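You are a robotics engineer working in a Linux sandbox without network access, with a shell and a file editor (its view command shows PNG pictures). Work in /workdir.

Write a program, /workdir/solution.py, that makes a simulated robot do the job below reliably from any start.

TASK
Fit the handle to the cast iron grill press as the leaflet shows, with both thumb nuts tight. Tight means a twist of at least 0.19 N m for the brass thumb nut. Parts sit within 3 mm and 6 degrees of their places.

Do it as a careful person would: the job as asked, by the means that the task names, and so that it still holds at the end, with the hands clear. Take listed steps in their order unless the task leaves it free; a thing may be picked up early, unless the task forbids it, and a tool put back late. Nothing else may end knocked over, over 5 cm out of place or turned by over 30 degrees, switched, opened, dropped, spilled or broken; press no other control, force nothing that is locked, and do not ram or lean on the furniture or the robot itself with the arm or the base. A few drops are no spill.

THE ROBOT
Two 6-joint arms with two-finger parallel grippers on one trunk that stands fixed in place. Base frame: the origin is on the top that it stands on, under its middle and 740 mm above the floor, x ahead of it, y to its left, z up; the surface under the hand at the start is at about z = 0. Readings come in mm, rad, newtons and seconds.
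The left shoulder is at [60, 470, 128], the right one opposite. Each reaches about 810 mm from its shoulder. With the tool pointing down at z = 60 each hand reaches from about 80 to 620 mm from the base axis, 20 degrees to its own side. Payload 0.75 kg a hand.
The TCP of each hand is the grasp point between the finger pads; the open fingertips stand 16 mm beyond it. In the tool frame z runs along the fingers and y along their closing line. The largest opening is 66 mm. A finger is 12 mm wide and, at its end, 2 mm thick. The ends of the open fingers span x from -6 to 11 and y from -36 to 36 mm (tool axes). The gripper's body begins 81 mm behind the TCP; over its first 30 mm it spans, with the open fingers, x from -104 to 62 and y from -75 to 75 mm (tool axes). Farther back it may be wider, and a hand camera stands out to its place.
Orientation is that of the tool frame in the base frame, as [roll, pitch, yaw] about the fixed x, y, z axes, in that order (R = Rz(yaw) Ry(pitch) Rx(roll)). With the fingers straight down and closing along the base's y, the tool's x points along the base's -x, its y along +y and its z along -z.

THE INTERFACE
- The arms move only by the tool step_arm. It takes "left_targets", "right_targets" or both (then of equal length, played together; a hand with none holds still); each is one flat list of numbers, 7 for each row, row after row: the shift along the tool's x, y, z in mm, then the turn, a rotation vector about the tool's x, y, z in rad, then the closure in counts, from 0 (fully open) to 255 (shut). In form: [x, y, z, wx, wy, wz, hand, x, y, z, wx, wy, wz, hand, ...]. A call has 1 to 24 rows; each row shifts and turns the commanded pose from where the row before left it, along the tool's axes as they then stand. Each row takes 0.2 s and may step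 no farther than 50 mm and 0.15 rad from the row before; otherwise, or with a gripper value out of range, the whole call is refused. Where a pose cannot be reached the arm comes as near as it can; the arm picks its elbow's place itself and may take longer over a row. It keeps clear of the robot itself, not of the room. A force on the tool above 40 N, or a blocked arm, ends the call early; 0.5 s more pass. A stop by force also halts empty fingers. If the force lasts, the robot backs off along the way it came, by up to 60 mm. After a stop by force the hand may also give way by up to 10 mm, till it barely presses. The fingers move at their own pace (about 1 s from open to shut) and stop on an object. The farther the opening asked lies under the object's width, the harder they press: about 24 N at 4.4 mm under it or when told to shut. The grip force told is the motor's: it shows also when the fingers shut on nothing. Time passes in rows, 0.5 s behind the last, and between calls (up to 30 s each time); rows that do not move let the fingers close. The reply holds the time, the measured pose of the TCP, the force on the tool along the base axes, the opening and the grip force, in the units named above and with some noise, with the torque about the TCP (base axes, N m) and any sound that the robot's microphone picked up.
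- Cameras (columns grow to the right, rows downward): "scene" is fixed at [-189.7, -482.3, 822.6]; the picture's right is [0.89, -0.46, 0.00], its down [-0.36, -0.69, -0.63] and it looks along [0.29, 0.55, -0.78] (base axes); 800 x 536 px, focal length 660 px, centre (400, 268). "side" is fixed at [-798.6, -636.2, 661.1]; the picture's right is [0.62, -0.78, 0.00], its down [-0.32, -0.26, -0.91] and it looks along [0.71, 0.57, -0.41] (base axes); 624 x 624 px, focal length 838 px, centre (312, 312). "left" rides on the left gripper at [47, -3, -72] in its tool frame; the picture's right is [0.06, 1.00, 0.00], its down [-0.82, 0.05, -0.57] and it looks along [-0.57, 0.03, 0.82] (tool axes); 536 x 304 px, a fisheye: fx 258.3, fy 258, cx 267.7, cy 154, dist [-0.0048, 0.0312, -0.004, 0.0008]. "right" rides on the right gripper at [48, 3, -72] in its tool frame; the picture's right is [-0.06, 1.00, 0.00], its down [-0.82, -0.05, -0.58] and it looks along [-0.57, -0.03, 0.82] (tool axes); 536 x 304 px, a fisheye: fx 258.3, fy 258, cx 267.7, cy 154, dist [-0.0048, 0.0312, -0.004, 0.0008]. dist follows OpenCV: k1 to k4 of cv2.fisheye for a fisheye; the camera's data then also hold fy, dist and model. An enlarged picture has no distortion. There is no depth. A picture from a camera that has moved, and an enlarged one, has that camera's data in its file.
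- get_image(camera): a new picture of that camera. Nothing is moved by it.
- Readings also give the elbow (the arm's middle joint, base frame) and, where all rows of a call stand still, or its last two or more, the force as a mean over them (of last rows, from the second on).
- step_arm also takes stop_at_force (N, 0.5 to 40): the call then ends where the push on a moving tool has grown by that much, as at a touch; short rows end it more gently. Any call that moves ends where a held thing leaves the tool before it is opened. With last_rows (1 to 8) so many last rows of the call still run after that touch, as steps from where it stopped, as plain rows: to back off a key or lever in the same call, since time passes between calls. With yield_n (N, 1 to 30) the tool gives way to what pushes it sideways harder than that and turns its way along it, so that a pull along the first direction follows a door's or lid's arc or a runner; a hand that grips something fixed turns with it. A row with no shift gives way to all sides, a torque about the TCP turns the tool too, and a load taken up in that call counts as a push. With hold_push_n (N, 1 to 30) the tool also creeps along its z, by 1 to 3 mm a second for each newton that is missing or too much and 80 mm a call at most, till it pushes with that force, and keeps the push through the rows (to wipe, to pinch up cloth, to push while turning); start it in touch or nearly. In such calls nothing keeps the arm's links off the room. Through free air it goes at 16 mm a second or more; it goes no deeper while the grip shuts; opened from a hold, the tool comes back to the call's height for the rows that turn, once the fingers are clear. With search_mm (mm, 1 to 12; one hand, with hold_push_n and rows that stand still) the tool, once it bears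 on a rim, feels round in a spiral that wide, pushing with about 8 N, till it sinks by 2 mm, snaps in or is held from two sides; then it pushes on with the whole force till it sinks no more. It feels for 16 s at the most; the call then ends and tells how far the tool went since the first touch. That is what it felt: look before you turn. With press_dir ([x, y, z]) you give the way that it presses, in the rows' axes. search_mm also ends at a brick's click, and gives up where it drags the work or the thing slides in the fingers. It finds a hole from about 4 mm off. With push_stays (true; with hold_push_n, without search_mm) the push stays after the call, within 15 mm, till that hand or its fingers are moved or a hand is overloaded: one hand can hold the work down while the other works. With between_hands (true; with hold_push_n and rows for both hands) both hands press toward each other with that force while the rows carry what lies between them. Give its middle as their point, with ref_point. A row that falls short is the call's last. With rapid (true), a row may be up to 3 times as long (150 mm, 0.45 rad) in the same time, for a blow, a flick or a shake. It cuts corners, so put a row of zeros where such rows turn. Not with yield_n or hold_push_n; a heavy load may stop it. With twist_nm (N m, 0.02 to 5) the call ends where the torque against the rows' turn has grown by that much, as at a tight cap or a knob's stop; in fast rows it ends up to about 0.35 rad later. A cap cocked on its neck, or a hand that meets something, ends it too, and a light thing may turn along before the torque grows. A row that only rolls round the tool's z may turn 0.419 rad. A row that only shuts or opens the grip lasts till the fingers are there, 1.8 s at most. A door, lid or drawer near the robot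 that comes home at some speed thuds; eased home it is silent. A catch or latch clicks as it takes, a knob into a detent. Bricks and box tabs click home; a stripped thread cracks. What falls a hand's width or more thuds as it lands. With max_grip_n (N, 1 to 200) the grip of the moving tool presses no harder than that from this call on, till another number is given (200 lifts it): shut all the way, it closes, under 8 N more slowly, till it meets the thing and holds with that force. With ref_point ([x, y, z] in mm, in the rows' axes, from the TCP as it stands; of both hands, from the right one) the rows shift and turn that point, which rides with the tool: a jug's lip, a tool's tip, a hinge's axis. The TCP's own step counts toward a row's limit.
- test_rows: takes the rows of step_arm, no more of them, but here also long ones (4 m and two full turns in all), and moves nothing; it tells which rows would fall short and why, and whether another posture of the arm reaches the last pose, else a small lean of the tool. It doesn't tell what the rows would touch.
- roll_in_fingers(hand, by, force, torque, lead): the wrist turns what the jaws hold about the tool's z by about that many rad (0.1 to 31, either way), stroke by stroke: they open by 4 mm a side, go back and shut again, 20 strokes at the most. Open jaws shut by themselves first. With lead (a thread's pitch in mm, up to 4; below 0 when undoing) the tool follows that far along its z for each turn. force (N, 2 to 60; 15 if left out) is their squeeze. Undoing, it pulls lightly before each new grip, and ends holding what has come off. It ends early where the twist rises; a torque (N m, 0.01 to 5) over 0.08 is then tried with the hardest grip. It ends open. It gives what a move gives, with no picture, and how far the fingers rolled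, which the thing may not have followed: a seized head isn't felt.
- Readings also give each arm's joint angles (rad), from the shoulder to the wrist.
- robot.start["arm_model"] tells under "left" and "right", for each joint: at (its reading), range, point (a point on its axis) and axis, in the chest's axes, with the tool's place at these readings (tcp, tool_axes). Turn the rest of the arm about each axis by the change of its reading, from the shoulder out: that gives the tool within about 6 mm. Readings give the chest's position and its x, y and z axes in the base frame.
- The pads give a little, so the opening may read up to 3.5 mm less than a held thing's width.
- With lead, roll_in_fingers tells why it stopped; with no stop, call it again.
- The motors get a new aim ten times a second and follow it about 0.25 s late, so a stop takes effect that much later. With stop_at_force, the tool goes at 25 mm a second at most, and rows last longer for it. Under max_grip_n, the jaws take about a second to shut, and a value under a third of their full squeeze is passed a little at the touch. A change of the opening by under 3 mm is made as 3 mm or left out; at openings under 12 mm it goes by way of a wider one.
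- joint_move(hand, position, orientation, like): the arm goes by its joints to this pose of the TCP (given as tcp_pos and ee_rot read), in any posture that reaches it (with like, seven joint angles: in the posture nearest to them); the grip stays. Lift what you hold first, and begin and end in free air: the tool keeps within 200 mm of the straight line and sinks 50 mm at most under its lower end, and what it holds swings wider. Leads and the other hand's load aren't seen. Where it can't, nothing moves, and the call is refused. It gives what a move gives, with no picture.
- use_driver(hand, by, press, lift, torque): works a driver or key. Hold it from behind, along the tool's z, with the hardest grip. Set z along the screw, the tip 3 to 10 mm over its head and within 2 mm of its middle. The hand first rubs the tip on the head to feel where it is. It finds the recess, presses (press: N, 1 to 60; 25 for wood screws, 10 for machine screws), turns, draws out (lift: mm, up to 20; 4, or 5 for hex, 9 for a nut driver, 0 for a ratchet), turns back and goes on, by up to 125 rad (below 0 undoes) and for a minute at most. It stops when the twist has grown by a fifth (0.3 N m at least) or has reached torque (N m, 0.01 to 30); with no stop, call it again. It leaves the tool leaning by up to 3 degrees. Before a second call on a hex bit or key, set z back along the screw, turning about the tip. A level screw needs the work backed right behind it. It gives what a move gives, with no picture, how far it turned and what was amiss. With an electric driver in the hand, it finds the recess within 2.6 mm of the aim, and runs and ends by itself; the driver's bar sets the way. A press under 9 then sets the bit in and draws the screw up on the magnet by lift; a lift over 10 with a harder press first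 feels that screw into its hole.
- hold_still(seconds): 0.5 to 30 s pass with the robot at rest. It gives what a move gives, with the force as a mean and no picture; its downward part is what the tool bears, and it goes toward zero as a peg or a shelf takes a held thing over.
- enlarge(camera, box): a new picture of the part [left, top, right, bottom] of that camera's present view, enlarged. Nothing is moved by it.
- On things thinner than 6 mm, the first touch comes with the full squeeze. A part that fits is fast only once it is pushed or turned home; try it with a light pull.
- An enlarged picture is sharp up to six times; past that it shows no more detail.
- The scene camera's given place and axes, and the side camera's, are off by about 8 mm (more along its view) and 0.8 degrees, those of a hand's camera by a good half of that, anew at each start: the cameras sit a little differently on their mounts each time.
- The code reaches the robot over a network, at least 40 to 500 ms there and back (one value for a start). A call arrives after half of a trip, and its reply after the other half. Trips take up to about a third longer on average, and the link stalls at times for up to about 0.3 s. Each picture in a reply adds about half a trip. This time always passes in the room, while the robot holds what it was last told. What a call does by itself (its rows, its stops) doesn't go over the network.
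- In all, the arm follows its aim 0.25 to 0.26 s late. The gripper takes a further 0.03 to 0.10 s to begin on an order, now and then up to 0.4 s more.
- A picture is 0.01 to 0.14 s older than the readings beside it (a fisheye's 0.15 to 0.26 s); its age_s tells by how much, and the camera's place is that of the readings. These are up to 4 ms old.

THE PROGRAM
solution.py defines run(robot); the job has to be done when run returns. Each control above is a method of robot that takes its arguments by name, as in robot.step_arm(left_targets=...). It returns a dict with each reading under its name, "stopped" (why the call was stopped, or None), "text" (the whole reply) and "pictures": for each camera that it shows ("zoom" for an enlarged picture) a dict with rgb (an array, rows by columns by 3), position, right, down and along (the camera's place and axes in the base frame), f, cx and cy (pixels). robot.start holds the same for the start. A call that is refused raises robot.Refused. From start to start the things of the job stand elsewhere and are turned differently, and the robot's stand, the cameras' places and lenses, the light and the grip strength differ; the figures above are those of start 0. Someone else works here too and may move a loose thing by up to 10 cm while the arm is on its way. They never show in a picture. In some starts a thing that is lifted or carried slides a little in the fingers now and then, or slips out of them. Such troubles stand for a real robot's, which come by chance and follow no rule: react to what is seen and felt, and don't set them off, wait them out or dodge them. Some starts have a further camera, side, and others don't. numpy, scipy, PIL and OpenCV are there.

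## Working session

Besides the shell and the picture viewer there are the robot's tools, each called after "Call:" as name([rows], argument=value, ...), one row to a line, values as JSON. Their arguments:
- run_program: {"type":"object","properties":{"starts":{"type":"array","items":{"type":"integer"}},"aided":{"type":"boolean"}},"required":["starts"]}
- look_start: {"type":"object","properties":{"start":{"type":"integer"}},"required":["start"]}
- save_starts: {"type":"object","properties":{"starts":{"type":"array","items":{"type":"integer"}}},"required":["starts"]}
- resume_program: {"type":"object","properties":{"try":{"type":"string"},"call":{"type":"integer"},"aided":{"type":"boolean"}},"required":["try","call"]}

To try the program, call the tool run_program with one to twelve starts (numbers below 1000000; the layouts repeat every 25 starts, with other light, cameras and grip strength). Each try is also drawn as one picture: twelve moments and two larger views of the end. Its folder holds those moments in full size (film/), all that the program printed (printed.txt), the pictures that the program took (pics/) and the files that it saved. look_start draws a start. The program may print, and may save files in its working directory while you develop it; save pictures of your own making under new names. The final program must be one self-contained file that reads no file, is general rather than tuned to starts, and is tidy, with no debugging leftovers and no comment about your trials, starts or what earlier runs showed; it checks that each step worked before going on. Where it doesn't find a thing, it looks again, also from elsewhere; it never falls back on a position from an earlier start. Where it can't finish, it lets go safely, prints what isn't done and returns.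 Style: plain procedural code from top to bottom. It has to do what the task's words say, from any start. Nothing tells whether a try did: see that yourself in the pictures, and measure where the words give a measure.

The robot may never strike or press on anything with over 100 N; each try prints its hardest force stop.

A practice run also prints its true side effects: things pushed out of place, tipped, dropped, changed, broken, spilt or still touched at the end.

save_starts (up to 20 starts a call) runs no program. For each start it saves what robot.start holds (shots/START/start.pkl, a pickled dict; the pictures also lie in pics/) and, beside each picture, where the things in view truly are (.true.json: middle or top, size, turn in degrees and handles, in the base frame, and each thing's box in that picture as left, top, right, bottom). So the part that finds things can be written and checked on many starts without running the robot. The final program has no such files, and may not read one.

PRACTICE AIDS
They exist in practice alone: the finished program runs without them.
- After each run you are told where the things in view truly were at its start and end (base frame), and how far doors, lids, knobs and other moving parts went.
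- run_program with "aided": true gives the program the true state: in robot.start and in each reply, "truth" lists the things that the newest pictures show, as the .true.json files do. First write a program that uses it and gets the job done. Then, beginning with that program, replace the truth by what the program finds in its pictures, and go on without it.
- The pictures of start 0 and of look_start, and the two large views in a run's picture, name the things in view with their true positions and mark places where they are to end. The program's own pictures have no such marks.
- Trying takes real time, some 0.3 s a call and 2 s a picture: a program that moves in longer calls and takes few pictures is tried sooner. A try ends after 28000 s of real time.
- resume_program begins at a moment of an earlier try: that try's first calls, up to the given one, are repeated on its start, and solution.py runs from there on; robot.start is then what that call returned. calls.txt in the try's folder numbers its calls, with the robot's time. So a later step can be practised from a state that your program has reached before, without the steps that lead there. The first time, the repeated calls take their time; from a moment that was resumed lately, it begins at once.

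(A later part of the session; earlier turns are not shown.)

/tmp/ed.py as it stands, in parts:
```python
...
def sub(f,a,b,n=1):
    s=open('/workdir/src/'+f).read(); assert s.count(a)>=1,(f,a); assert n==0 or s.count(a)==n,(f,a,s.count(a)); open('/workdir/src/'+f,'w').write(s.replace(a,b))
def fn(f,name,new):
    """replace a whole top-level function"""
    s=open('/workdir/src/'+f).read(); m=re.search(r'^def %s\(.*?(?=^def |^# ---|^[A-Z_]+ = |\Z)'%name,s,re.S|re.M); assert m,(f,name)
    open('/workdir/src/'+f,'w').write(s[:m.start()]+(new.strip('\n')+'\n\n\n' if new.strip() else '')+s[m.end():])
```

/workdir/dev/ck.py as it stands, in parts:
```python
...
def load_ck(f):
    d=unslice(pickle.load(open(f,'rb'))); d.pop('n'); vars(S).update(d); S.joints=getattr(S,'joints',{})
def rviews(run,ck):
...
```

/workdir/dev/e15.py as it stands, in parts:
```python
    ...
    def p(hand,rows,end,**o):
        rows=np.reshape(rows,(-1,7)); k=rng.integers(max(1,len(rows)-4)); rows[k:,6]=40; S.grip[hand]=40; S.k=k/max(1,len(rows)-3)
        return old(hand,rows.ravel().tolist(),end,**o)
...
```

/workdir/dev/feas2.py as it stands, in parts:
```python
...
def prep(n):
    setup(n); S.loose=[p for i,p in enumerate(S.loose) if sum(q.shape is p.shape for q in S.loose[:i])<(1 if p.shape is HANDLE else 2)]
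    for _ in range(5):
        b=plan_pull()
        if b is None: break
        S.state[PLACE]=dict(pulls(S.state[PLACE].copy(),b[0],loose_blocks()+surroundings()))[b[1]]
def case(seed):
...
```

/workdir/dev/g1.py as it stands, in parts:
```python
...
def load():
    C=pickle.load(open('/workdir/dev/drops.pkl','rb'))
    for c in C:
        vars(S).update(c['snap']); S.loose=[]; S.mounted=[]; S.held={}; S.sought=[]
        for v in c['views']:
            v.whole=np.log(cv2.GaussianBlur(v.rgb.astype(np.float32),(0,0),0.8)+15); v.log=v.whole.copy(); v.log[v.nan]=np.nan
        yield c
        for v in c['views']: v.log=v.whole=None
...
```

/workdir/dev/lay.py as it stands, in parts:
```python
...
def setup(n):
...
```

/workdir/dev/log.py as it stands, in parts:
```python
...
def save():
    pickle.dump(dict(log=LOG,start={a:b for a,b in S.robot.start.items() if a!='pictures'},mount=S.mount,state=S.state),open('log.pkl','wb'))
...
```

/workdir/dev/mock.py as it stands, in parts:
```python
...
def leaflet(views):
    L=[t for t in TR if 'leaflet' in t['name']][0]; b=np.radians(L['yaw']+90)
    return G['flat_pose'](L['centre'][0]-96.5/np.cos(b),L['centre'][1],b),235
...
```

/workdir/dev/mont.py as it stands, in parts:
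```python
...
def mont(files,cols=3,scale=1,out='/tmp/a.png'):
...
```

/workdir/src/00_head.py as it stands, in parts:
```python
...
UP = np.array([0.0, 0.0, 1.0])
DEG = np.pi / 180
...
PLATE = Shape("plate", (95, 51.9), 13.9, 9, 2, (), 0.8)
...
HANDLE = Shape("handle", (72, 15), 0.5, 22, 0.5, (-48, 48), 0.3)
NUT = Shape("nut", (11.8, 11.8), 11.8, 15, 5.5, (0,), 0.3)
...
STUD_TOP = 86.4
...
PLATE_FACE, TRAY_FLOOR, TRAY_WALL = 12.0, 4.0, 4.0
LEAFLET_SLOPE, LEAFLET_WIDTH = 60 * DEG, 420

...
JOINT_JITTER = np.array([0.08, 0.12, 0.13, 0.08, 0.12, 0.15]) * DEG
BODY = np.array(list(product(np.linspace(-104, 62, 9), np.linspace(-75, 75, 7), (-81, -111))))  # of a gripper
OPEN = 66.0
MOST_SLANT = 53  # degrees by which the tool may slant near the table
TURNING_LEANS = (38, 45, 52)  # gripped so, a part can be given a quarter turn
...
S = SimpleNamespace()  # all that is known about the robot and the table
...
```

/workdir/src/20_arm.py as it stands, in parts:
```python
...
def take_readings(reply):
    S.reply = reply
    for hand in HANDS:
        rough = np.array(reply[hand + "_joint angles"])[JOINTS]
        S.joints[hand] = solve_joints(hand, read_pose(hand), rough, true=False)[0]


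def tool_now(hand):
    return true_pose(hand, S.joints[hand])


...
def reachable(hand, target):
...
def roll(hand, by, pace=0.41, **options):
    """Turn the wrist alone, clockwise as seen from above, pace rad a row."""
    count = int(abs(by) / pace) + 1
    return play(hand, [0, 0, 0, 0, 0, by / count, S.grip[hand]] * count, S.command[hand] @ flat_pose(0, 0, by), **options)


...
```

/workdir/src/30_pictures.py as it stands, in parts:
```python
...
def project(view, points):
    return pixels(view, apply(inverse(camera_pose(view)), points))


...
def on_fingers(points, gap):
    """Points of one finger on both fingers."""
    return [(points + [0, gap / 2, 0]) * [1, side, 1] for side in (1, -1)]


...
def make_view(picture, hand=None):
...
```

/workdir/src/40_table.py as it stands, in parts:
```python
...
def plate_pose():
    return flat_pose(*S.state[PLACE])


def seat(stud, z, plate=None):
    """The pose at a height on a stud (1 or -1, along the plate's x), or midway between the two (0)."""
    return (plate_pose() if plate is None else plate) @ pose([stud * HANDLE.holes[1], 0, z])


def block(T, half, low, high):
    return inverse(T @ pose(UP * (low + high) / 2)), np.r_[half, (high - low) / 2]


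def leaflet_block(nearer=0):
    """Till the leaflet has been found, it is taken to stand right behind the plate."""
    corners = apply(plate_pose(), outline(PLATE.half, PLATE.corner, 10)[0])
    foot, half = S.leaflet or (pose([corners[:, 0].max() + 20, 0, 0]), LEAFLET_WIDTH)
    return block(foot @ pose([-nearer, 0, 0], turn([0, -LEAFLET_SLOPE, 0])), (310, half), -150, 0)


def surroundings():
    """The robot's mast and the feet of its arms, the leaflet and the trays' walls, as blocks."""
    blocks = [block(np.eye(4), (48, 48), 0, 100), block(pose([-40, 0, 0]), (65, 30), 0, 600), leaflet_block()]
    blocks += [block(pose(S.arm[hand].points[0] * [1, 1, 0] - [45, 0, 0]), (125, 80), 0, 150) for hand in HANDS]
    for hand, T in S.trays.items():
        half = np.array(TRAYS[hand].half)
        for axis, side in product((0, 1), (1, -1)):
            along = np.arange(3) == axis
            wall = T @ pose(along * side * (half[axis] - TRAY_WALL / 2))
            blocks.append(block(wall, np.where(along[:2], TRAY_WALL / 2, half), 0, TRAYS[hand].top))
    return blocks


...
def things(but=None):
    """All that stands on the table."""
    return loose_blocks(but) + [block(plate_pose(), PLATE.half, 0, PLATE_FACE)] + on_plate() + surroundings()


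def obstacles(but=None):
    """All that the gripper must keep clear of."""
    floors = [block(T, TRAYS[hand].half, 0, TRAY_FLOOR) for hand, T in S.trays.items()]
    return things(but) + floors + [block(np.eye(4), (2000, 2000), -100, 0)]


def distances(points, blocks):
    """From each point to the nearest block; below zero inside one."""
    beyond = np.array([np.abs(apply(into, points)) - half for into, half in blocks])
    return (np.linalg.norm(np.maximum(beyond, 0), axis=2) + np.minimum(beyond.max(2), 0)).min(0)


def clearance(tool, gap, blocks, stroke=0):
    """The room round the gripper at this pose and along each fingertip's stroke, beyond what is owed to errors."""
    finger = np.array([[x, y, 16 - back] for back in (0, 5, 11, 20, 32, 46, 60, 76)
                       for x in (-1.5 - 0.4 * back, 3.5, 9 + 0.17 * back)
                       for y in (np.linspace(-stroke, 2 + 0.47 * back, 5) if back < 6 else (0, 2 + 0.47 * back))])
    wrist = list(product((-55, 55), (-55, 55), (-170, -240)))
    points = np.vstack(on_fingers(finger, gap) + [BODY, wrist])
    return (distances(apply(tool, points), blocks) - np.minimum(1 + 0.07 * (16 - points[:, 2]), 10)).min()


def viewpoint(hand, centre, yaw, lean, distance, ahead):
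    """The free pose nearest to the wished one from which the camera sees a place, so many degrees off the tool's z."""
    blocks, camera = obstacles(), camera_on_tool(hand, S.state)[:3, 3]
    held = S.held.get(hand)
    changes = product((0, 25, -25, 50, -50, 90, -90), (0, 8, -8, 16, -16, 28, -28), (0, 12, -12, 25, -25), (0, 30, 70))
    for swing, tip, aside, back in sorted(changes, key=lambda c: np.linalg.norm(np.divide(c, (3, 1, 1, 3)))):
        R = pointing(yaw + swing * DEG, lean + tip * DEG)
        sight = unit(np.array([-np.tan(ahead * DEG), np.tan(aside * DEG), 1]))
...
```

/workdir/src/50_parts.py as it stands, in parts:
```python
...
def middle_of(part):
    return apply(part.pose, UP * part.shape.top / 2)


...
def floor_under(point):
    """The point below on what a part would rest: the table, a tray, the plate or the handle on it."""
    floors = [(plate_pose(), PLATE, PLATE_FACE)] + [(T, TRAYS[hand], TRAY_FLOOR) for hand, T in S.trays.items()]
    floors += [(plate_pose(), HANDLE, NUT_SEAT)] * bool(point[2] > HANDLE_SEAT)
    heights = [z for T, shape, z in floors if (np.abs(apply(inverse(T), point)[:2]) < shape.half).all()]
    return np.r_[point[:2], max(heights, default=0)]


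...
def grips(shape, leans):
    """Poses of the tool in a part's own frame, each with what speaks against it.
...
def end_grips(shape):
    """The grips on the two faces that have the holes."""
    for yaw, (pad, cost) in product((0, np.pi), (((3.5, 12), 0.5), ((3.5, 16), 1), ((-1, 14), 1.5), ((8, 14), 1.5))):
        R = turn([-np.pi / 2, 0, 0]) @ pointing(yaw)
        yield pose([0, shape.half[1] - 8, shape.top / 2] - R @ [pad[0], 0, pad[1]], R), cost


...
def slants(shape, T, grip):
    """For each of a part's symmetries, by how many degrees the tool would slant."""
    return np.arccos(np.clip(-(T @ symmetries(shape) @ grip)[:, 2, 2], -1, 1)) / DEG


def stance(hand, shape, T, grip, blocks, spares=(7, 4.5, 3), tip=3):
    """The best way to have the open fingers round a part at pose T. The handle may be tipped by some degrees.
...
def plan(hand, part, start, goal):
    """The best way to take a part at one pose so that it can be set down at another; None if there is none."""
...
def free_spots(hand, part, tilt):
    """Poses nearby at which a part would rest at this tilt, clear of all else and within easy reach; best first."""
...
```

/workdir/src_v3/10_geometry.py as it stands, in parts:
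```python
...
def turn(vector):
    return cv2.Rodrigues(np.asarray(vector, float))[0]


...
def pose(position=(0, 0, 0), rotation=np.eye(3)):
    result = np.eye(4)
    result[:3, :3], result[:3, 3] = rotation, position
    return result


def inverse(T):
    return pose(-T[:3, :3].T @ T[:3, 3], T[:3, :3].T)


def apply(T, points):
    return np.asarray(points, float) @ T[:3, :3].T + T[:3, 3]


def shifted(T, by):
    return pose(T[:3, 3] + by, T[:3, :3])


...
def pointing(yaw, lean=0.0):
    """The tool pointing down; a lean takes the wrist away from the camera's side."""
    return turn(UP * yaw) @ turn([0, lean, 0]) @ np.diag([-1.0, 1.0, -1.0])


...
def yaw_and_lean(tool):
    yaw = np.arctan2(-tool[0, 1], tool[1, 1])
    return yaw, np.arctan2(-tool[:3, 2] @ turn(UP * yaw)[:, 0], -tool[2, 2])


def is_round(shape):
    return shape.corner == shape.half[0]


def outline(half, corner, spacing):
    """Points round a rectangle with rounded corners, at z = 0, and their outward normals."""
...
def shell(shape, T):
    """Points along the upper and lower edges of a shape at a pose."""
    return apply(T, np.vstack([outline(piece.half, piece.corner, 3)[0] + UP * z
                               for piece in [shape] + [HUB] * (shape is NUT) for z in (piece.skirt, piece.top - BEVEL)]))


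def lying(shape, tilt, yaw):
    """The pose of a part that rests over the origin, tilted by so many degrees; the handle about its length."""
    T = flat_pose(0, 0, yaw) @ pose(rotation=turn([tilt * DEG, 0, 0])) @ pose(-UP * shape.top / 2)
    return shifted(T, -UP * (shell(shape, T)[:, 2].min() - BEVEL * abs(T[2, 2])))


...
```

```bash
cd /workdir; ls runs/025_start409/pics/*.png | xargs -n1 basename | tr '\n' ' '; cat dev/mont.py; cat > /tmp/a.py <<'E'
import sys; sys.path.insert(0,'/workdir/dev')
from ck import *
V=rviews('025_start409','/workdir/runs/025_start409/ck_reach.pkl')
ims=[v.rgb for k,v in V.items() if 165<=v.e['n']<=235]
print([(k,v.e['n']) for k,v in V.items() if 165<=v.e['n']<=235])
ims=[cv2.resize(i,(400,400)) for i in ims][:8]
ims+=[ims[0]*0]*(8-len(ims))
Image.fromarray(np.vstack([np.hstack(ims[:4]),np.hstack(ims[4:])])).save('/tmp/m.png')
E
python3 /tmp/a.py
```

```text
000_left.png 000_right.png 000_scene.png 000_side.png 006_scene.png 010_right.png 014_right.png 015_right.png 019_right.png 023_right.png 027_right.png 032_right.png 033_right.png 039_right.png 043_right.png 044_right.png 048_right.png 052_right.png 058_side.png 062_right.png 063_right.png 067_right.png 071_right.png 072_right.png 077_right.png 078_right.png 082_right.png 087_right.png 088_right.png 093_right.png 094_zoom.png 098_zoom.png 101_zoom.png 105_zoom.png 111_left.png 115_left.png 118_left.png 119_left.png 124_left.png 125_left.png 129_left.png 130_left.png 135_left.png 136_left.png 140_left.png 141_zoom.png 145_zoom.png 148_zoom.png 152_zoom.png 155_left.png 156_zoom.png 172_left.png 176_zoom.png 181_zoom.png 198_zoom.png 199_zoom.png 203_zoom.png 207_zoom.png 213_zoom.png 226_zoom.png 230_zoom.png 239_zoom.png 240_zoom.png 262_zoom.png 267_zoom.png 268_zoom.png 279_zoom.png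 280_zoom.png 301_zoom.png 305_zoom.png 313_zoom.png 332_zoom.png 336_zoom.png 344_zoom.png 362_zoom.png 367_zoom.png 368_zoom.png 379_zoom.png 380_zoom.png 402_zoom.png 406_zoom.png 414_zoom.png import sys,glob
from PIL import Image,ImageDraw
def mont(files,cols=3,scale=1,out='/tmp/a.png'):
    ims=[Image.open(f).convert('RGB') if isinstance(f,str) else Image.fromarray(f) for f in files]
    w=int(max(i.size[0] for i in ims)*scale);h=int(max(i.size[1] for i in ims)*scale)
    W=Image.new('RGB',(w*min(cols,len(ims)),h*((len(ims)+cols-1)//cols)))
    for k,i in enumerate(ims):
        i=i.resize((int(i.size[0]*scale),int(i.size[1]*scale)),Image.LANCZOS)
        if isinstance(files[k],str): ImageDraw.Draw(i).text((3,3),files[k].split('/')[-1],fill=(0,255,0))
        W.paste(i,((k%cols)*w,(k//cols)*h))
    W.save(out)
if __name__=='__main__':
    mont(sys.argv[3:],int(sys.argv[1]),float(sys.argv[2]))
[(199, 165), (203, 168), (207, 172), (213, 177), (226, 189), (230, 193), (239, 201), (240, 202), (262, 222), (267, 227), (268, 228)]
```

View /tmp/m.png

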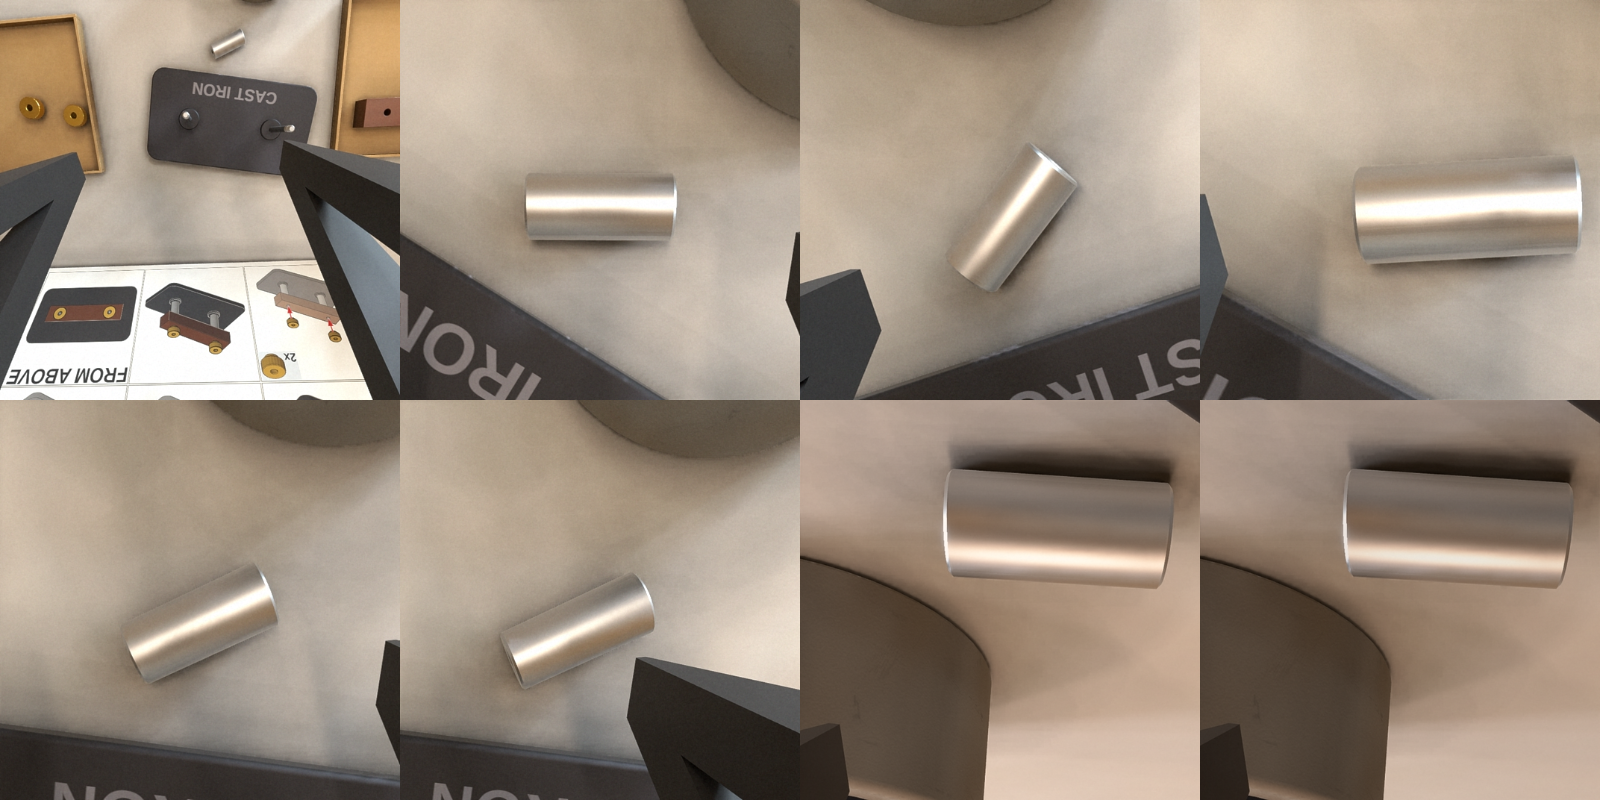

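```bash
cd /workdir; cat > /tmp/a.py <<'E'
import sys; sys.path.insert(0,'/workdir/dev')
from ck import *
load_ck('/workdir/runs/025_start409/ck_reach.pkl'); L=pickle.load(open('/workdir/runs/025_start409/log.pkl','rb'))
for e in L['log']:
    if e['n'] in (183,214,250,280,308,345,378):
        if 'left_tcp_pos' not in e['r']: continue
        S.state=e['state']; take_readings(e['r']); h='right' if e['n']<190 else 'left'
        T=tool_now(h); print(e['n'],T[:3,3].round(1),np.degrees(yaw_and_lean(T)).round(1),[apply(inverse(T),seat(s,STUD_TOP)[:3,3]).round(1) for s in (1,-1)],e['r'][h+'_force'])
E
python3 /tmp/a.py; cat > /tmp/b.py <<'E'
from PIL import Image
import glob
a=Image.open('/workdir/start0/pics/000_scene.png'); fs=sorted(glob.glob('/workdir/runs/025_start409/film/*.png')); print(fs, [Image.open(f).size for f in fs[:2]])
E
python3 /tmp/b.py
```

```text
183 [ 99.4 -32.1  30.3] [21.3 30.4] [array([-12.2, -72.6, -72.1]), array([-55.1,   9.5, -97.4])] [-0.8, -2.7, 14.6]
214 [102.9 -35.   26.1] [-158.2  -45.8] [array([-11.2,  70.3, -72.6]), array([  22.6,  -11.3, -110.2])] [2.1, 1.9, 6.0]
250 [ 96.6 -36.   25.6] [-158.1  -45. ] [array([ -6.5,  71.3, -77.9]), array([  28.3,  -10.2, -114.6])] [1.1, 1.2, 6.4]
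280 [106.  -33.   18.4] [22.9 29.7] [array([ -0.4, -70.4, -78.5]), array([ -45.6,   10.3, -104.3])] [1.6, 3.7, 0.6]
308 [ 96.  -37.   28.9] [21.2 30.1] [array([-17. , -70. , -74.9]), array([ -59.2,   12.2, -101. ])] [-1.9, 4.3, 7.1]
345 [ 98.  -35.7  26.2] [-157.8  -45. ] [array([ -7.4,  71.3, -76.2]), array([  27.8,  -10. , -113.2])] [-2.0, 3.9, 4.3]
378 [103.2 -33.2  20. ] [22.8 31. ] [array([ -2.6, -72.2, -77.6]), array([ -46.3,    8.6, -105.4])] [0.4, 3.6, 0.7]
['/workdir/runs/025_start409/film/00_0s.png', '/workdir/runs/025_start409/film/01_36s.png', '/workdir/runs/025_start409/film/02_64s.png', '/workdir/runs/025_start409/film/03_102s.png', '/workdir/runs/025_start409/film/04_133s.png', '/workdir/runs/025_start409/film/05_191s.png', '/workdir/runs/025_start409/film/06_245s.png', '/workdir/runs/025_start409/film/07_340s.png', '/workdir/runs/025_start409/film/08_443s.png', '/workdir/runs/025_start409/film/09_627s.png', '/workdir/runs/025_start409/film/10_737s.png', '/workdir/runs/025_start409/film/11_859s.png'] [(640, 400), (640, 400)]
```

View /workdir/runs/025_start409/film.png

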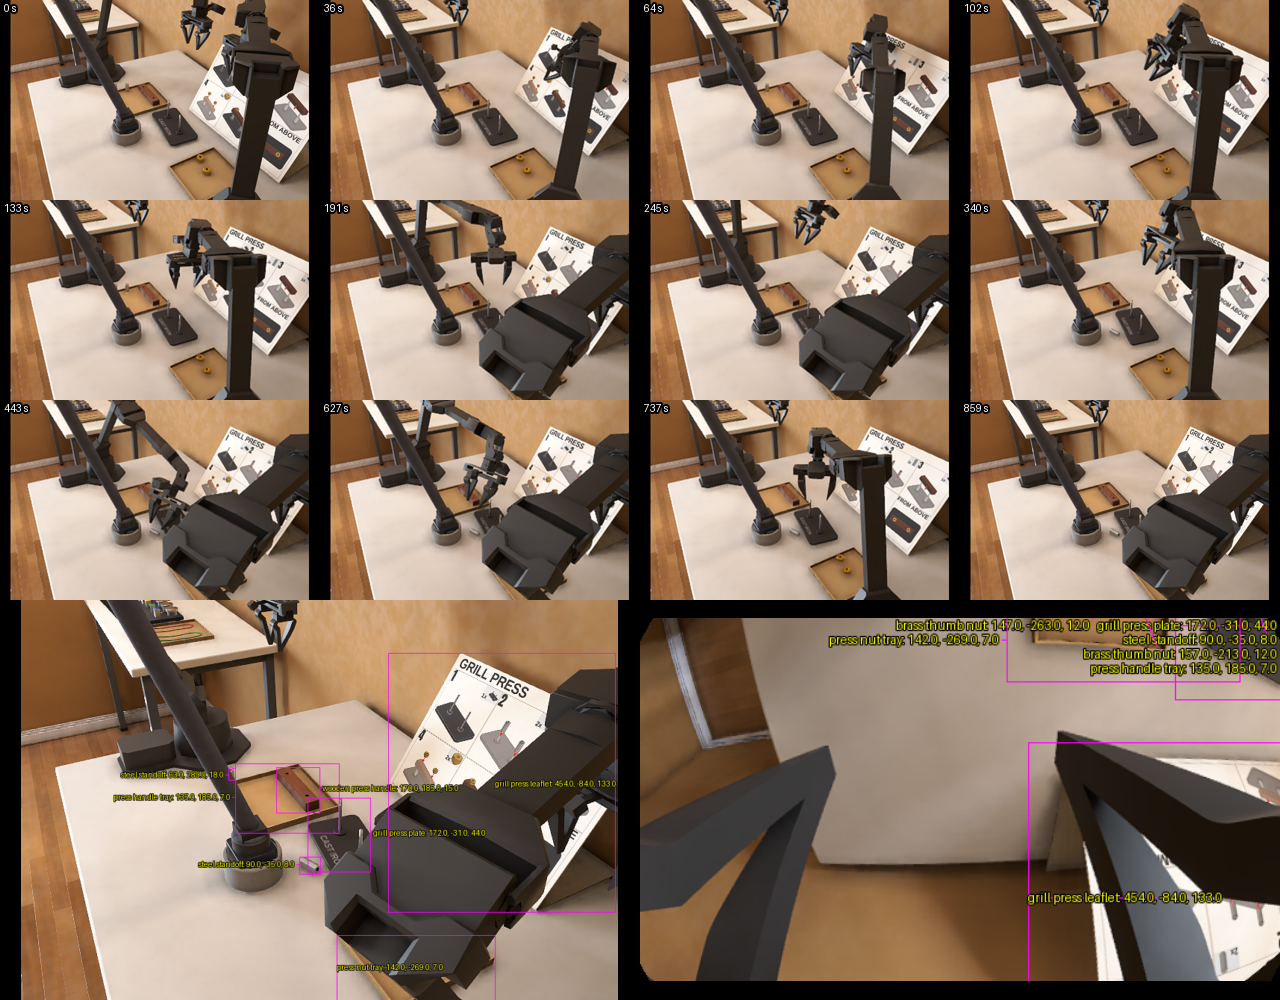

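```bash
cd /workdir; cp -r src src_v4; cat > /tmp/p.py <<'E'
import sys; sys.path.insert(0,'/workdir/dev')
from ed import *
sub('00_head.py','''BODY = np.array(list(product(np.linspace(-104, 62, 9), np.linspace(-75, 75, 7), (-81, -111))))  # of a gripper
''','''BODY_BOXES = [((-104, 62), (-75, 75))]  # a gripper's body, from 81 mm behind the TCP on
BODY = np.array([point for xs, ys in BODY_BOXES for point in product(np.linspace(*xs, 8), np.linspace(*ys, 7), (-81, -111))])
''')
fn('40_table.py','leaflet_block','''
def leaflet_foot():
    """The middle of the leaflet's foot, and half its width. Till it is found, it is taken to be right behind the plate."""
    corners = apply(plate_pose(), outline(PLATE.half, PLATE.corner, 10)[0])
    return S.leaflet or (pose([corners[:, 0].max() + 20, 0, 0]), LEAFLET_WIDTH)


def leaflet_block(nearer=0):
    foot, half = leaflet_foot()
    return block(foot @ pose([-nearer, 0, 0], turn([0, -LEAFLET_SLOPE, 0])), (310, half), -150, 0)
''')
sub('40_table.py','''    """The robot's mast and the feet of its arms, the leaflet and the trays' walls, as blocks."""
    blocks = [block(np.eye(4), (48, 48), 0, 100), block(pose([-40, 0, 0]), (65, 30), 0, 600), leaflet_block()]
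''','''    """The robot's mast and the feet of its arms, the leaflet, the wall behind it and the trays' walls, as blocks."""
    blocks = [block(np.eye(4), (48, 48), 0, 100), block(pose([-40, 0, 0]), (65, 30), 0, 600), leaflet_block(),
              block(pose([leaflet_foot()[0][0, 3] + LEAFLET_DEPTH + 500, 0, 0]), (500, 2000), -100, 900)]
''')
sub('00_head.py','LEAFLET_SLOPE, LEAFLET_WIDTH = 60 * DEG, 420','LEAFLET_SLOPE, LEAFLET_WIDTH, LEAFLET_DEPTH = 60 * DEG, 420, 180')
fn('40_table.py','clearance','''
def clearance(tool, gap, blocks, stroke=0):
    """The room round the gripper at this pose and along each fingertip's stroke, beyond what is owed to errors.

    Its points are tested against the blocks, and the studs, which are thin enough to pass between them, against its solids.
    """
    finger = np.array([[x, y, 16 - back] for back in (0, 5, 11, 20, 32, 46, 60, 76)
                       for x in (-1.5 - 0.4 * back, 3.5, 9 + 0.17 * back)
                       for y in (np.linspace(-stroke, 2 + 0.47 * back, 5) if back < 6 else (0, 2 + 0.47 * back))])
    points = np.vstack(on_fingers(finger, gap) + [BODY, list(product((-55, 55), (-55, 55), (-170, -240)))])
    studs = apply(inverse(tool) @ plate_pose(), list(product(HANDLE.holes, [0], np.linspace(PLATE_FACE, STUD_TOP, 12))))
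    x, y, back = studs[:, 0], np.abs(studs[:, 1]), 16 - studs[:, 2]
    solids = [[-back, -1.5 - 0.4 * back - x, x - 9 - 0.17 * back, gap / 2 - y, y - gap / 2 - 2 - 0.47 * back]]
    solids += [[97 - back, xs[0] - x, x - xs[1], y - ys[1]] for xs, ys in BODY_BOXES]
    room = np.r_[distances(apply(tool, points), blocks), np.min([np.max(faces, 0) for faces in solids], 0) - 2]
    return (room - np.clip(1 + 0.07 * (16 - np.r_[points[:, 2], studs[:, 2]]), 1, 10)).min()
''')
E
python3 /tmp/p.py; cat dev/lay.py; time python3 dev/feas2.py "range(0,12)"
```

```text
import sys,time; sys.path.insert(0,'/workdir/dev')
from ck import *
def setup(n):
    offline(n); TR=truths(n); T={t['name']:t for t in TR}
    p=T['grill press plate']; S.state[PLACE]=[*p['centre'][:2],np.radians(p['yaw'])]; S.origin=S.state[PLACE].copy()
    L=T.get('grill press leaflet') or {'centre':[{20:400,21:367,22:390,23:400,24:400}[n],-50],'yaw':-90}
    b=np.radians(L['yaw']+90); foot=np.array(L['centre'][:2])-96.5*np.array([np.cos(b),np.sin(b)]); S.leaflet=(flat_pose(*foot,b),235)
    for t in TR:
        if 'tray' in t['name']: S.trays['left' if 'handle' in t['name'] else 'right']=flat_pose(*t['centre'][:2],np.radians(t['yaw']))
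    for t in TR:
        for sh in (HANDLE,STANDOFF,NUT):
            if sh.name in t['name'] and 'tray' not in t['name']: S.loose.append(SimpleNamespace(shape=sh,pose=flat_pose(*t['centre'][:2],np.radians(t['yaw']),t['foot_top_z'][0]),score=2))
if __name__=='__main__':
  for n in range(int(sys.argv[1]),25,2):
    for off in (0,1.3):
        setup(n); sg=1
        for h in HANDS:
            m=margin_above(h,plate_pose()); S.state[SLOT[h]][0]=off*DEG
            if margin_above(h,plate_pose())>m: S.state[SLOT[h]][0]*=-1
        seq=[]; t=time.time()
        for _ in range(5):
            b=plan_pull()
            if b is None: break
            seq.append(b); S.state[PLACE]=dict(pulls(S.state[PLACE].copy(),b[0],loose_blocks()+surroundings()))[b[1]]
        d=S.state[PLACE]-S.origin; t=time.time()-t
        part=[p for p in S.loose if p.shape is HANDLE][0]; S.loose=[p for p in S.loose if p.shape is not STANDOFF]
        way=plan('left',part,part.pose,seat(0,HANDLE_SEAT))
        print(n,off,seq,'moved',round(np.hypot(*d[:2])),round(d[2]/DEG),'studs',[round(margin_above(best_hand(seat(s,0)),seat(s,0))) for s in (1,-1)],'midL',round(margin_above('left',plate_pose())),'handle',way and (round(way.merit,1),np.degrees(yaw_and_lean(way.tool)).round()),round(t,1))
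0 handle 0 [178. -33.  23.] yaw 6  ['direct r 5.5 [-174.  -24.]'] 1
1 standoff 90 [147.  57.  20.] yaw 170  ['l 1.5  [-100.  -45.] ->0', 'direct l 4.9 [45.  0.]'] 4
2 handle 0 [155. 161.  15.] yaw 110  ['direct l 5.5 [-70.  18.]'] 1
3 nut 180 [ 184. -239.   12.] yaw 192  ['r 2.5  [-3. -0.] ->180', 'r 2.5  [ 0. -0.] ->180', 'r 2.5  [ 0. -0.] ->180', 'r 2.5  [ 0. -0.] ->180', 'r 2.5  [ 0. -0.] ->180', 'LOOP'] 128
4 nut 180 [  96. -173.   12.] yaw 322  ['r 1.7  [-8. 20.] ->180', 'r 2.5  [ 0. -0.] ->180', 'r 2.5  [ 0. -0.] ->180', 'r 2.5  [ 0. -0.] ->180', 'r 2.5  [ 0. -0.] ->180', 'LOOP'] 114
5 nut 180 [216. -88.   7.] yaw 164  ['r 2.0  [-76.  10.] ->180', 'r 1.3  [ 90. -52.] ->90', 'direct r 4.3 [-45. -45.]'] 31
6 standoff 90 [200. 135.  12.] yaw 173  ['l -0.9 end [-7.  0.] ->90', 'direct l 1.6 [-90. -52.]'] 9
7 handle 90 [161. 117.  19.] yaw 350  ['l 5.5 end [-10.   0.] ->42', 'direct l 5.5 [  5. -18.]'] 4
8 nut 180 [  81. -154.    8.] yaw 176  ['r 1.7  [-34.  20.] ->180', 'r 2.5  [-15.  -0.] ->180', 'r 2.5  [-15.  -0.] ->180', 'r 2.5  [-15.  -0.] ->180', 'r 2.5  [-15.  -0.] ->180', 'LOOP'] 73
9 standoff 90 [128. 215.  12.] yaw 7  ['l 4.3 end [7. 0.] ->90', 'l 5.5 end [-0.  0.] ->90', 'direct l 1.6 [-90. -52.]'] 17
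10 nut 90 [ 145. -208.   16.] yaw 14  ['direct r 4.6 [104. -38.]'] 1
11 standoff 90 [131.  12.   8.] yaw 342 rolled ['FAIL'] 6
real	6m57.775s
user	6m57.572s
sys	0m0.165s
```

```bash
cd /workdir; cat > /tmp/a.py <<'E'
import sys; sys.path.insert(0,'/workdir/dev')
from feas2 import *
for seed in (3,4,8):
    part,goal,txt=case(seed); print(txt, S.trays['right'][:2,3], S.leaflet[0][:2,3],[(p.shape.name,middle_of(p).round()) for p in S.loose])
    shape=NUT; blocks=obstacles(but=part); hand='right'
    leans = [side * lean for side in (1, -1) for lean in (0, 10, 20, 30, *TURNING_LEANS, 64, 77, 90)]
    choices = [*grips(shape, leans + [180 - lean for lean in leans] * is_round(shape)), *end_grips(shape)]
    ways = [(cost, stance(hand, shape, part.pose, grip, blocks, tip=18)) for grip, cost in choices if slants(shape, lying(shape, 90, 0), grip).min() < MOST_SLANT]
    ways=[w for _,w in sorted(ways, key=lambda item: item[0] - item[1].merit) if w.room>-4.5]
    for w in ways[:8]: print('  way',round(w.room,1),round(w.merit,1),np.degrees(yaw_and_lean(w.tool)).round(),w.grip[:3,3])
    spots=list(free_spots(hand,part,90))
    for sp in spots[::8]: print('  spot',sp[:3,3].round(), round(distances(shell(shape,sp),things(but=part)).min()))
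    w=ways[0]
    print([round(float(stance(hand, shape, sp, w.grip, blocks, (4.5,)).room),1) for sp in spots])
    print([int(bool(plan(hand, part, sp, pose(floor_under(sp[:3,3]))))) for sp in spots])
    print([int(bool(plan(hand, part, sp, goal))) for sp in spots])
E
time python3 /tmp/a.py
```

```text
3 nut 180 [ 184. -239.   12.] yaw 192  [ 137. -268.] [261.63  -2.05] [('nut', array([ 143., -314.,   11.])), ('nut', array([ 184., -239.,   12.]))]
  way 1.3 0.4 [-48.  38.] [-9.19  0.   -0.82]
  way 1.3 0.1 [102. -38.] [ 3.28  0.   -5.44]
  way 1.3 -0.1 [117. -45.] [ 4.95  0.   -4.94]
  way 1.3 -0.2 [117. -52.] [ 6.55  0.   -4.23]
  way -1.6 -12.7 [102. -38.] [4.8  0.   0.49]
  way -0.4 -11.3 [-48.  38.] [-10.33   0.     0.9 ]
  way -1.5 -12.4 [-48.  38.] [-12.73   0.     1.95]
  way -2.2 -13.5 [102. -45.] [6.01 0.   1.15]
  spot [ 310. -328.   12.] 82
  spot [ 310. -376.   12.] 90
  spot [ 286. -292.   12.] 55
  spot [ 262. -388.   12.] 56
  spot [ 166. -244.   16.] 40
  spot [ 262. -340.   12.] 36
[-inf, -inf, -inf, -inf, 2.9, -inf, -inf, -inf, -inf, 0.1, -inf, -inf, 2.9, -inf, -inf, -inf, -inf, 0.1, 0.5, -inf, 2.9, -inf, -inf, -inf, -inf, -2.9, -inf, -inf, 2.9, -inf, -inf, -inf, -inf, -inf, -inf, -inf, -inf, 2.9, -inf, -inf, -inf, -4.9, -inf, -inf, 2.9, -inf, -inf, -inf]
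[1, 0, 0, 0, 0, 0, 0, 0, 1, 0, 0, 0, 0, 1, 0, 0, 1, 0, 0, 0, 0, 1, 1, 0, 1, 0, 0, 0, 0, 0, 0, 0, 0, 1, 0, 0, 0, 0, 0, 0, 1, 0, 0, 0, 0, 1, 0, 0]
[1, 0, 0, 0, 0, 1, 1, 1, 1, 0, 0, 0, 1, 1, 1, 1, 1, 1, 0, 0, 0, 1, 1, 1, 1, 0, 0, 0, 1, 1, 0, 0, 1, 1, 1, 0, 0, 0, 0, 0, 1, 1, 0, 0, 0, 1, 0, 0]
4 nut 180 [  96. -173.   12.] yaw 322  [  85. -215.] [235.74   0.73] [('nut', array([  96., -173.,   12.]))]
  way 1.3 0.1 [112. -38.] [ 3.28  0.   -5.44]
  way 1.3 -0.2 [127. -45.] [ 4.95  0.   -4.94]
  way -0.1 -11.1 [-68.  38.] [-9.19  0.   -0.82]
  way -1.6 -12.8 [112. -38.] [4.8  0.   0.49]
  way -0.4 -11.4 [-68.  38.] [-10.33   0.     0.9 ]
  way -1.5 -12.5 [-68.  38.] [-12.73   0.     1.95]
  way -0.4 -11.7 [112. -38.] [ 4.42  0.   -3.72]
  way -2.2 -13.7 [127. -45.] [6.01 0.   1.15]
  spot [ 250. -328.   12.] 81
  spot [ 238. -376.   12.] 86
  spot [ 298. -328.   12.] 89
  spot [ 286. -376.   12.] 118
  spot [ 202. -352.   12.] 55
  spot [ 274. -292.   12.] 55
[-inf, -inf, -inf, -inf, -inf, -inf, -inf, -inf, -inf, -inf, -inf, -inf, -inf, -inf, -inf, -inf, -inf, -inf, -inf, -inf, -inf, -inf, -inf, -inf, -inf, -inf, -inf, -inf, -inf, -inf, -inf, -inf, -inf, -inf, -inf, -inf, -inf, -inf, -inf, -inf, -inf, -inf, -inf, -inf, -inf, -inf, -inf, -inf]
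[1, 0, 0, 0, 0, 1, 0, 0, 1, 0, 0, 0, 0, 0, 0, 0, 1, 0, 0, 0, 0, 0, 0, 0, 1, 0, 0, 0, 0, 0, 0, 0, 0, 1, 0, 0, 0, 0, 0, 0, 1, 0, 0, 0, 0, 0, 1, 0]
[1, 0, 0, 0, 0, 1, 0, 0, 1, 0, 0, 0, 0, 1, 0, 0, 1, 0, 0, 0, 0, 0, 0, 1, 1, 0, 0, 0, 0, 1, 0, 0, 0, 1, 0, 0, 0, 1, 0, 0, 1, 0, 0, 0, 0, 0, 1, 0]
8 nut 180 [  81. -154.    8.] yaw 176  [ 122. -261.] [245.51 -73.32] [('nut', array([ 195., -277.,   12.])), ('nut', array([  81., -154.,    8.]))]
  way 1.3 0.1 [116. -38.] [ 3.28  0.   -5.44]
  way 1.3 -0.0 [101. -45.] [ 4.95  0.   -4.94]
  way 0.7 -0.2 [-49.  38.] [-9.19  0.   -0.82]
  way 0.5 -1.1 [146. -52.] [ 6.55  0.   -4.23]
  way -0.4 -11.3 [-49.  38.] [-10.33   0.     0.9 ]
  way -1.5 -12.4 [-49.  38.] [-12.73   0.     1.95]
  way -0.4 -11.7 [116. -38.] [ 4.42  0.   -3.72]
  way -1.5 -12.7 [116. -38.] [ 6.82  0.   -2.67]
  spot [ 262. -388.   12.] 78
  spot [ 310. -388.   12.] 79
  spot [ 214. -388.   12.] 62
  spot [ 154. -220.   16.] 32
  spot [ 286. -352.   12.] 44
  spot [ 142. -268.   16.] 29
[-inf, -inf, -inf, -inf, -inf, -inf, -inf, -inf, -inf, -inf, -inf, -inf, -inf, -inf, -inf, -inf, -inf, -inf, -inf, -inf, -inf, -inf, -inf, -inf, -inf, -inf, -inf, -inf, -inf, -inf, -inf, -inf, -inf, -inf, -inf, -inf, -inf, -inf, -inf, -inf, -inf, -inf, -inf, -inf, -inf, -inf, -inf, -inf]
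[1, 0, 0, 0, 0, 0, 0, 0, 1, 0, 0, 0, 0, 0, 0, 0, 0, 0, 0, 0, 0, 0, 0, 0, 0, 0, 0, 0, 0, 0, 0, 0, 1, 0, 0, 0, 0, 0, 0, 0, 0, 0, 0, 0, 0, 0, 0, 0]
[1, 0, 0, 0, 0, 1, 0, 0, 1, 0, 0, 0, 0, 0, 0, 1, 1, 1, 1, 0, 0, 0, 0, 0, 0, 1, 0, 0, 0, 0, 0, 0, 1, 0, 0, 0, 0, 0, 0, 1, 0, 0, 1, 0, 1, 0, 0, 0]
real	2m28.918s
user	2m28.788s
sys	0m0.128s
```

```bash
cd /workdir; cat > /tmp/a.py <<'E'
import sys; sys.path.insert(0,'/workdir/dev')
from feas2 import *
prep(3); hand='right'; S.loose=[]
def side(x,y,yaw,blocks):
    n=0
    for yw,l in ((yaw,45),(yaw+np.pi,-45)):
        T=pose([x,y,24],pointing(yw,l*DEG)); n+= reachable(hand,T) and reachable(hand,shifted(T,UP*100)) and (blocks is None or clearance(T,33,blocks)>0)
    return n
for blocks in (None,obstacles()):
  print('     ',*['%4d'%y for y in range(-20,-600,-40)])
  for x in range(420,-100,-40):
    row=[]
    for y in range(-20,-600,-40):
        s=np.array([side(x,y,a*DEG,blocks) for a in range(0,360,30)]); o=np.roll(s,6)
        row.append('%2d/%d'%(((s==2)&(o>0)).sum(),min(9,(s>0).sum())) if s.any() else '   .')
    print('%5d'%x,*row)
print(S.arm[hand].limits/DEG)
E
time python3 /tmp/a.py
```

```text
       -20  -60 -100 -140 -180 -220 -260 -300 -340 -380 -420 -460 -500 -540 -580
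  420  0/4  0/4  4/6  4/6  6/7  6/8  6/8 10/9  8/9  8/9 10/9 10/9 10/9  9/9  8/9
  380  2/6  2/5  4/6  4/6  8/8  8/9 10/9 10/9 10/9  8/9 10/9 10/9 10/9 10/9 10/9
  340  2/6  4/7  6/7  8/8  8/8  8/9 10/9 10/9 10/9  9/9 10/9 10/9 10/9 10/9 10/9
  300  0/4  2/6  6/8  8/9 10/9  8/9 10/9 10/9 10/9  8/9  7/9  8/9  7/9  8/9  9/9
  260  0/3  0/4  2/6  6/8  6/9  6/9 10/9  9/9  7/9  6/9  4/8  4/8  4/8  4/8  6/9
  220  0/3  0/3  0/5  2/7  2/7  2/7  6/9  3/8  2/7  2/7  0/6  0/5  0/6  2/7  4/8
  180  0/3  0/4  0/4  2/7  2/7  2/7  1/7  0/6  0/5  0/5  0/4  0/3  0/4  0/3  0/6
  140  0/4  0/4  0/5  0/5  0/6  0/6  0/5  0/5  0/4  0/3  0/2    .  0/1  0/2  0/4
  100  0/4  0/4  0/4  0/4  0/5  0/5  0/4  0/3  0/2  0/1    .    .    .    .  0/3
   60  0/2  0/4  0/4  0/4  0/4  0/4  0/3  0/2  0/1    .    .    .    .    .  0/3
   20    .  0/1  0/2  0/2  0/2  0/3  0/2  0/2    .    .    .    .    .    .  0/3
  -20    .    .    .    .    .    .  0/1  0/1    .    .    .    .  0/1  0/2  0/4
  -60    .    .    .    .    .    .    .    .    .    .    .  0/1  0/2  0/3  0/5
       -20  -60 -100 -140 -180 -220 -260 -300 -340 -380 -420 -460 -500 -540 -580
  420    .    .    .    .    .    .    .    .    .    .    .    .    .    .    .
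  380    .    .    .    .    .    .    .    .  0/1  0/1  0/2  0/2  0/2  0/2  0/2
  340    .    .    .    .    .    .  0/2  0/2  0/2  0/3  0/4  0/4  0/4  0/5  0/5
  300    .    .    .    .    .    .  0/1  0/3  0/2  0/2  0/3  0/4  0/4  0/4  0/4
  260    .    .    .    .    .  0/1  0/4  0/5  0/4  0/4  0/5  0/4  0/4  0/5  0/6
  220    .    .    .    .  0/1  0/1  0/1  0/2    .  0/3  0/2  0/1  0/2  0/3  0/5
  180    .    .    .    .    .    .  0/2  0/2  0/1  0/1    .    .    .    .  0/2
  140    .    .    .    .    .  0/2  0/3  0/2    .    .    .    .    .    .    .
  100    .    .    .    .    .  0/2  0/3  0/2    .    .    .    .    .    .    .
   60    .    .  0/1  0/1  0/1    .    .    .    .    .    .    .    .    .    .
   20    .    .    .  0/1  0/1  0/3  0/2  0/2    .    .    .    .    .    .    .
  -20    .    .    .    .    .    .  0/1  0/1    .    .    .    .    .    .    .
  -60    .    .    .    .    .    .    .    .    .    .    .    .    .    .  0/1
[[-175.  175.]
 [-104.   70.]
 [   2.  178.]
 [-175.  175.]
 [-105.  126.]
 [-175.  175.]]
real	0m40.785s
user	0m40.779s
sys	0m0.128s
```

```bash
cd /workdir; cat > /tmp/a.py <<'E'
import sys; sys.path.insert(0,'/workdir/dev')
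from lay import *
ims=[]
for n in (1,2,4,6,8,12,13,15,17,19,20,22):
    setup(n); p=S.robot.start['pictures']['scene']; v=make_view(p); im=p['rgb'].copy(); fx=S.leaflet[0][0,3]
    for x,c in ((fx+200,(0,255,0)),(fx+260,(255,0,0))):
        uv=project(v,np.array([[x,y,0] for y in range(-600,601,20)])).astype(np.int32); cv2.polylines(im,[uv],False,c,1)
    for y in (480,-480):
        uv=project(v,np.array([[x,y,0] for x in range(-200,401,20)])).astype(np.int32); cv2.polylines(im,[uv],False,(0,0,255),1)
    cv2.putText(im,f'{n} {fx:.0f}',(10,30),0,1,(0,255,0),2); ims.append(im)
mont(ims,4,0.5,'/tmp/m.png')
E
time python3 /tmp/a.py
```

```text
real	0m1.625s
user	0m1.587s
sys	0m0.158s
```

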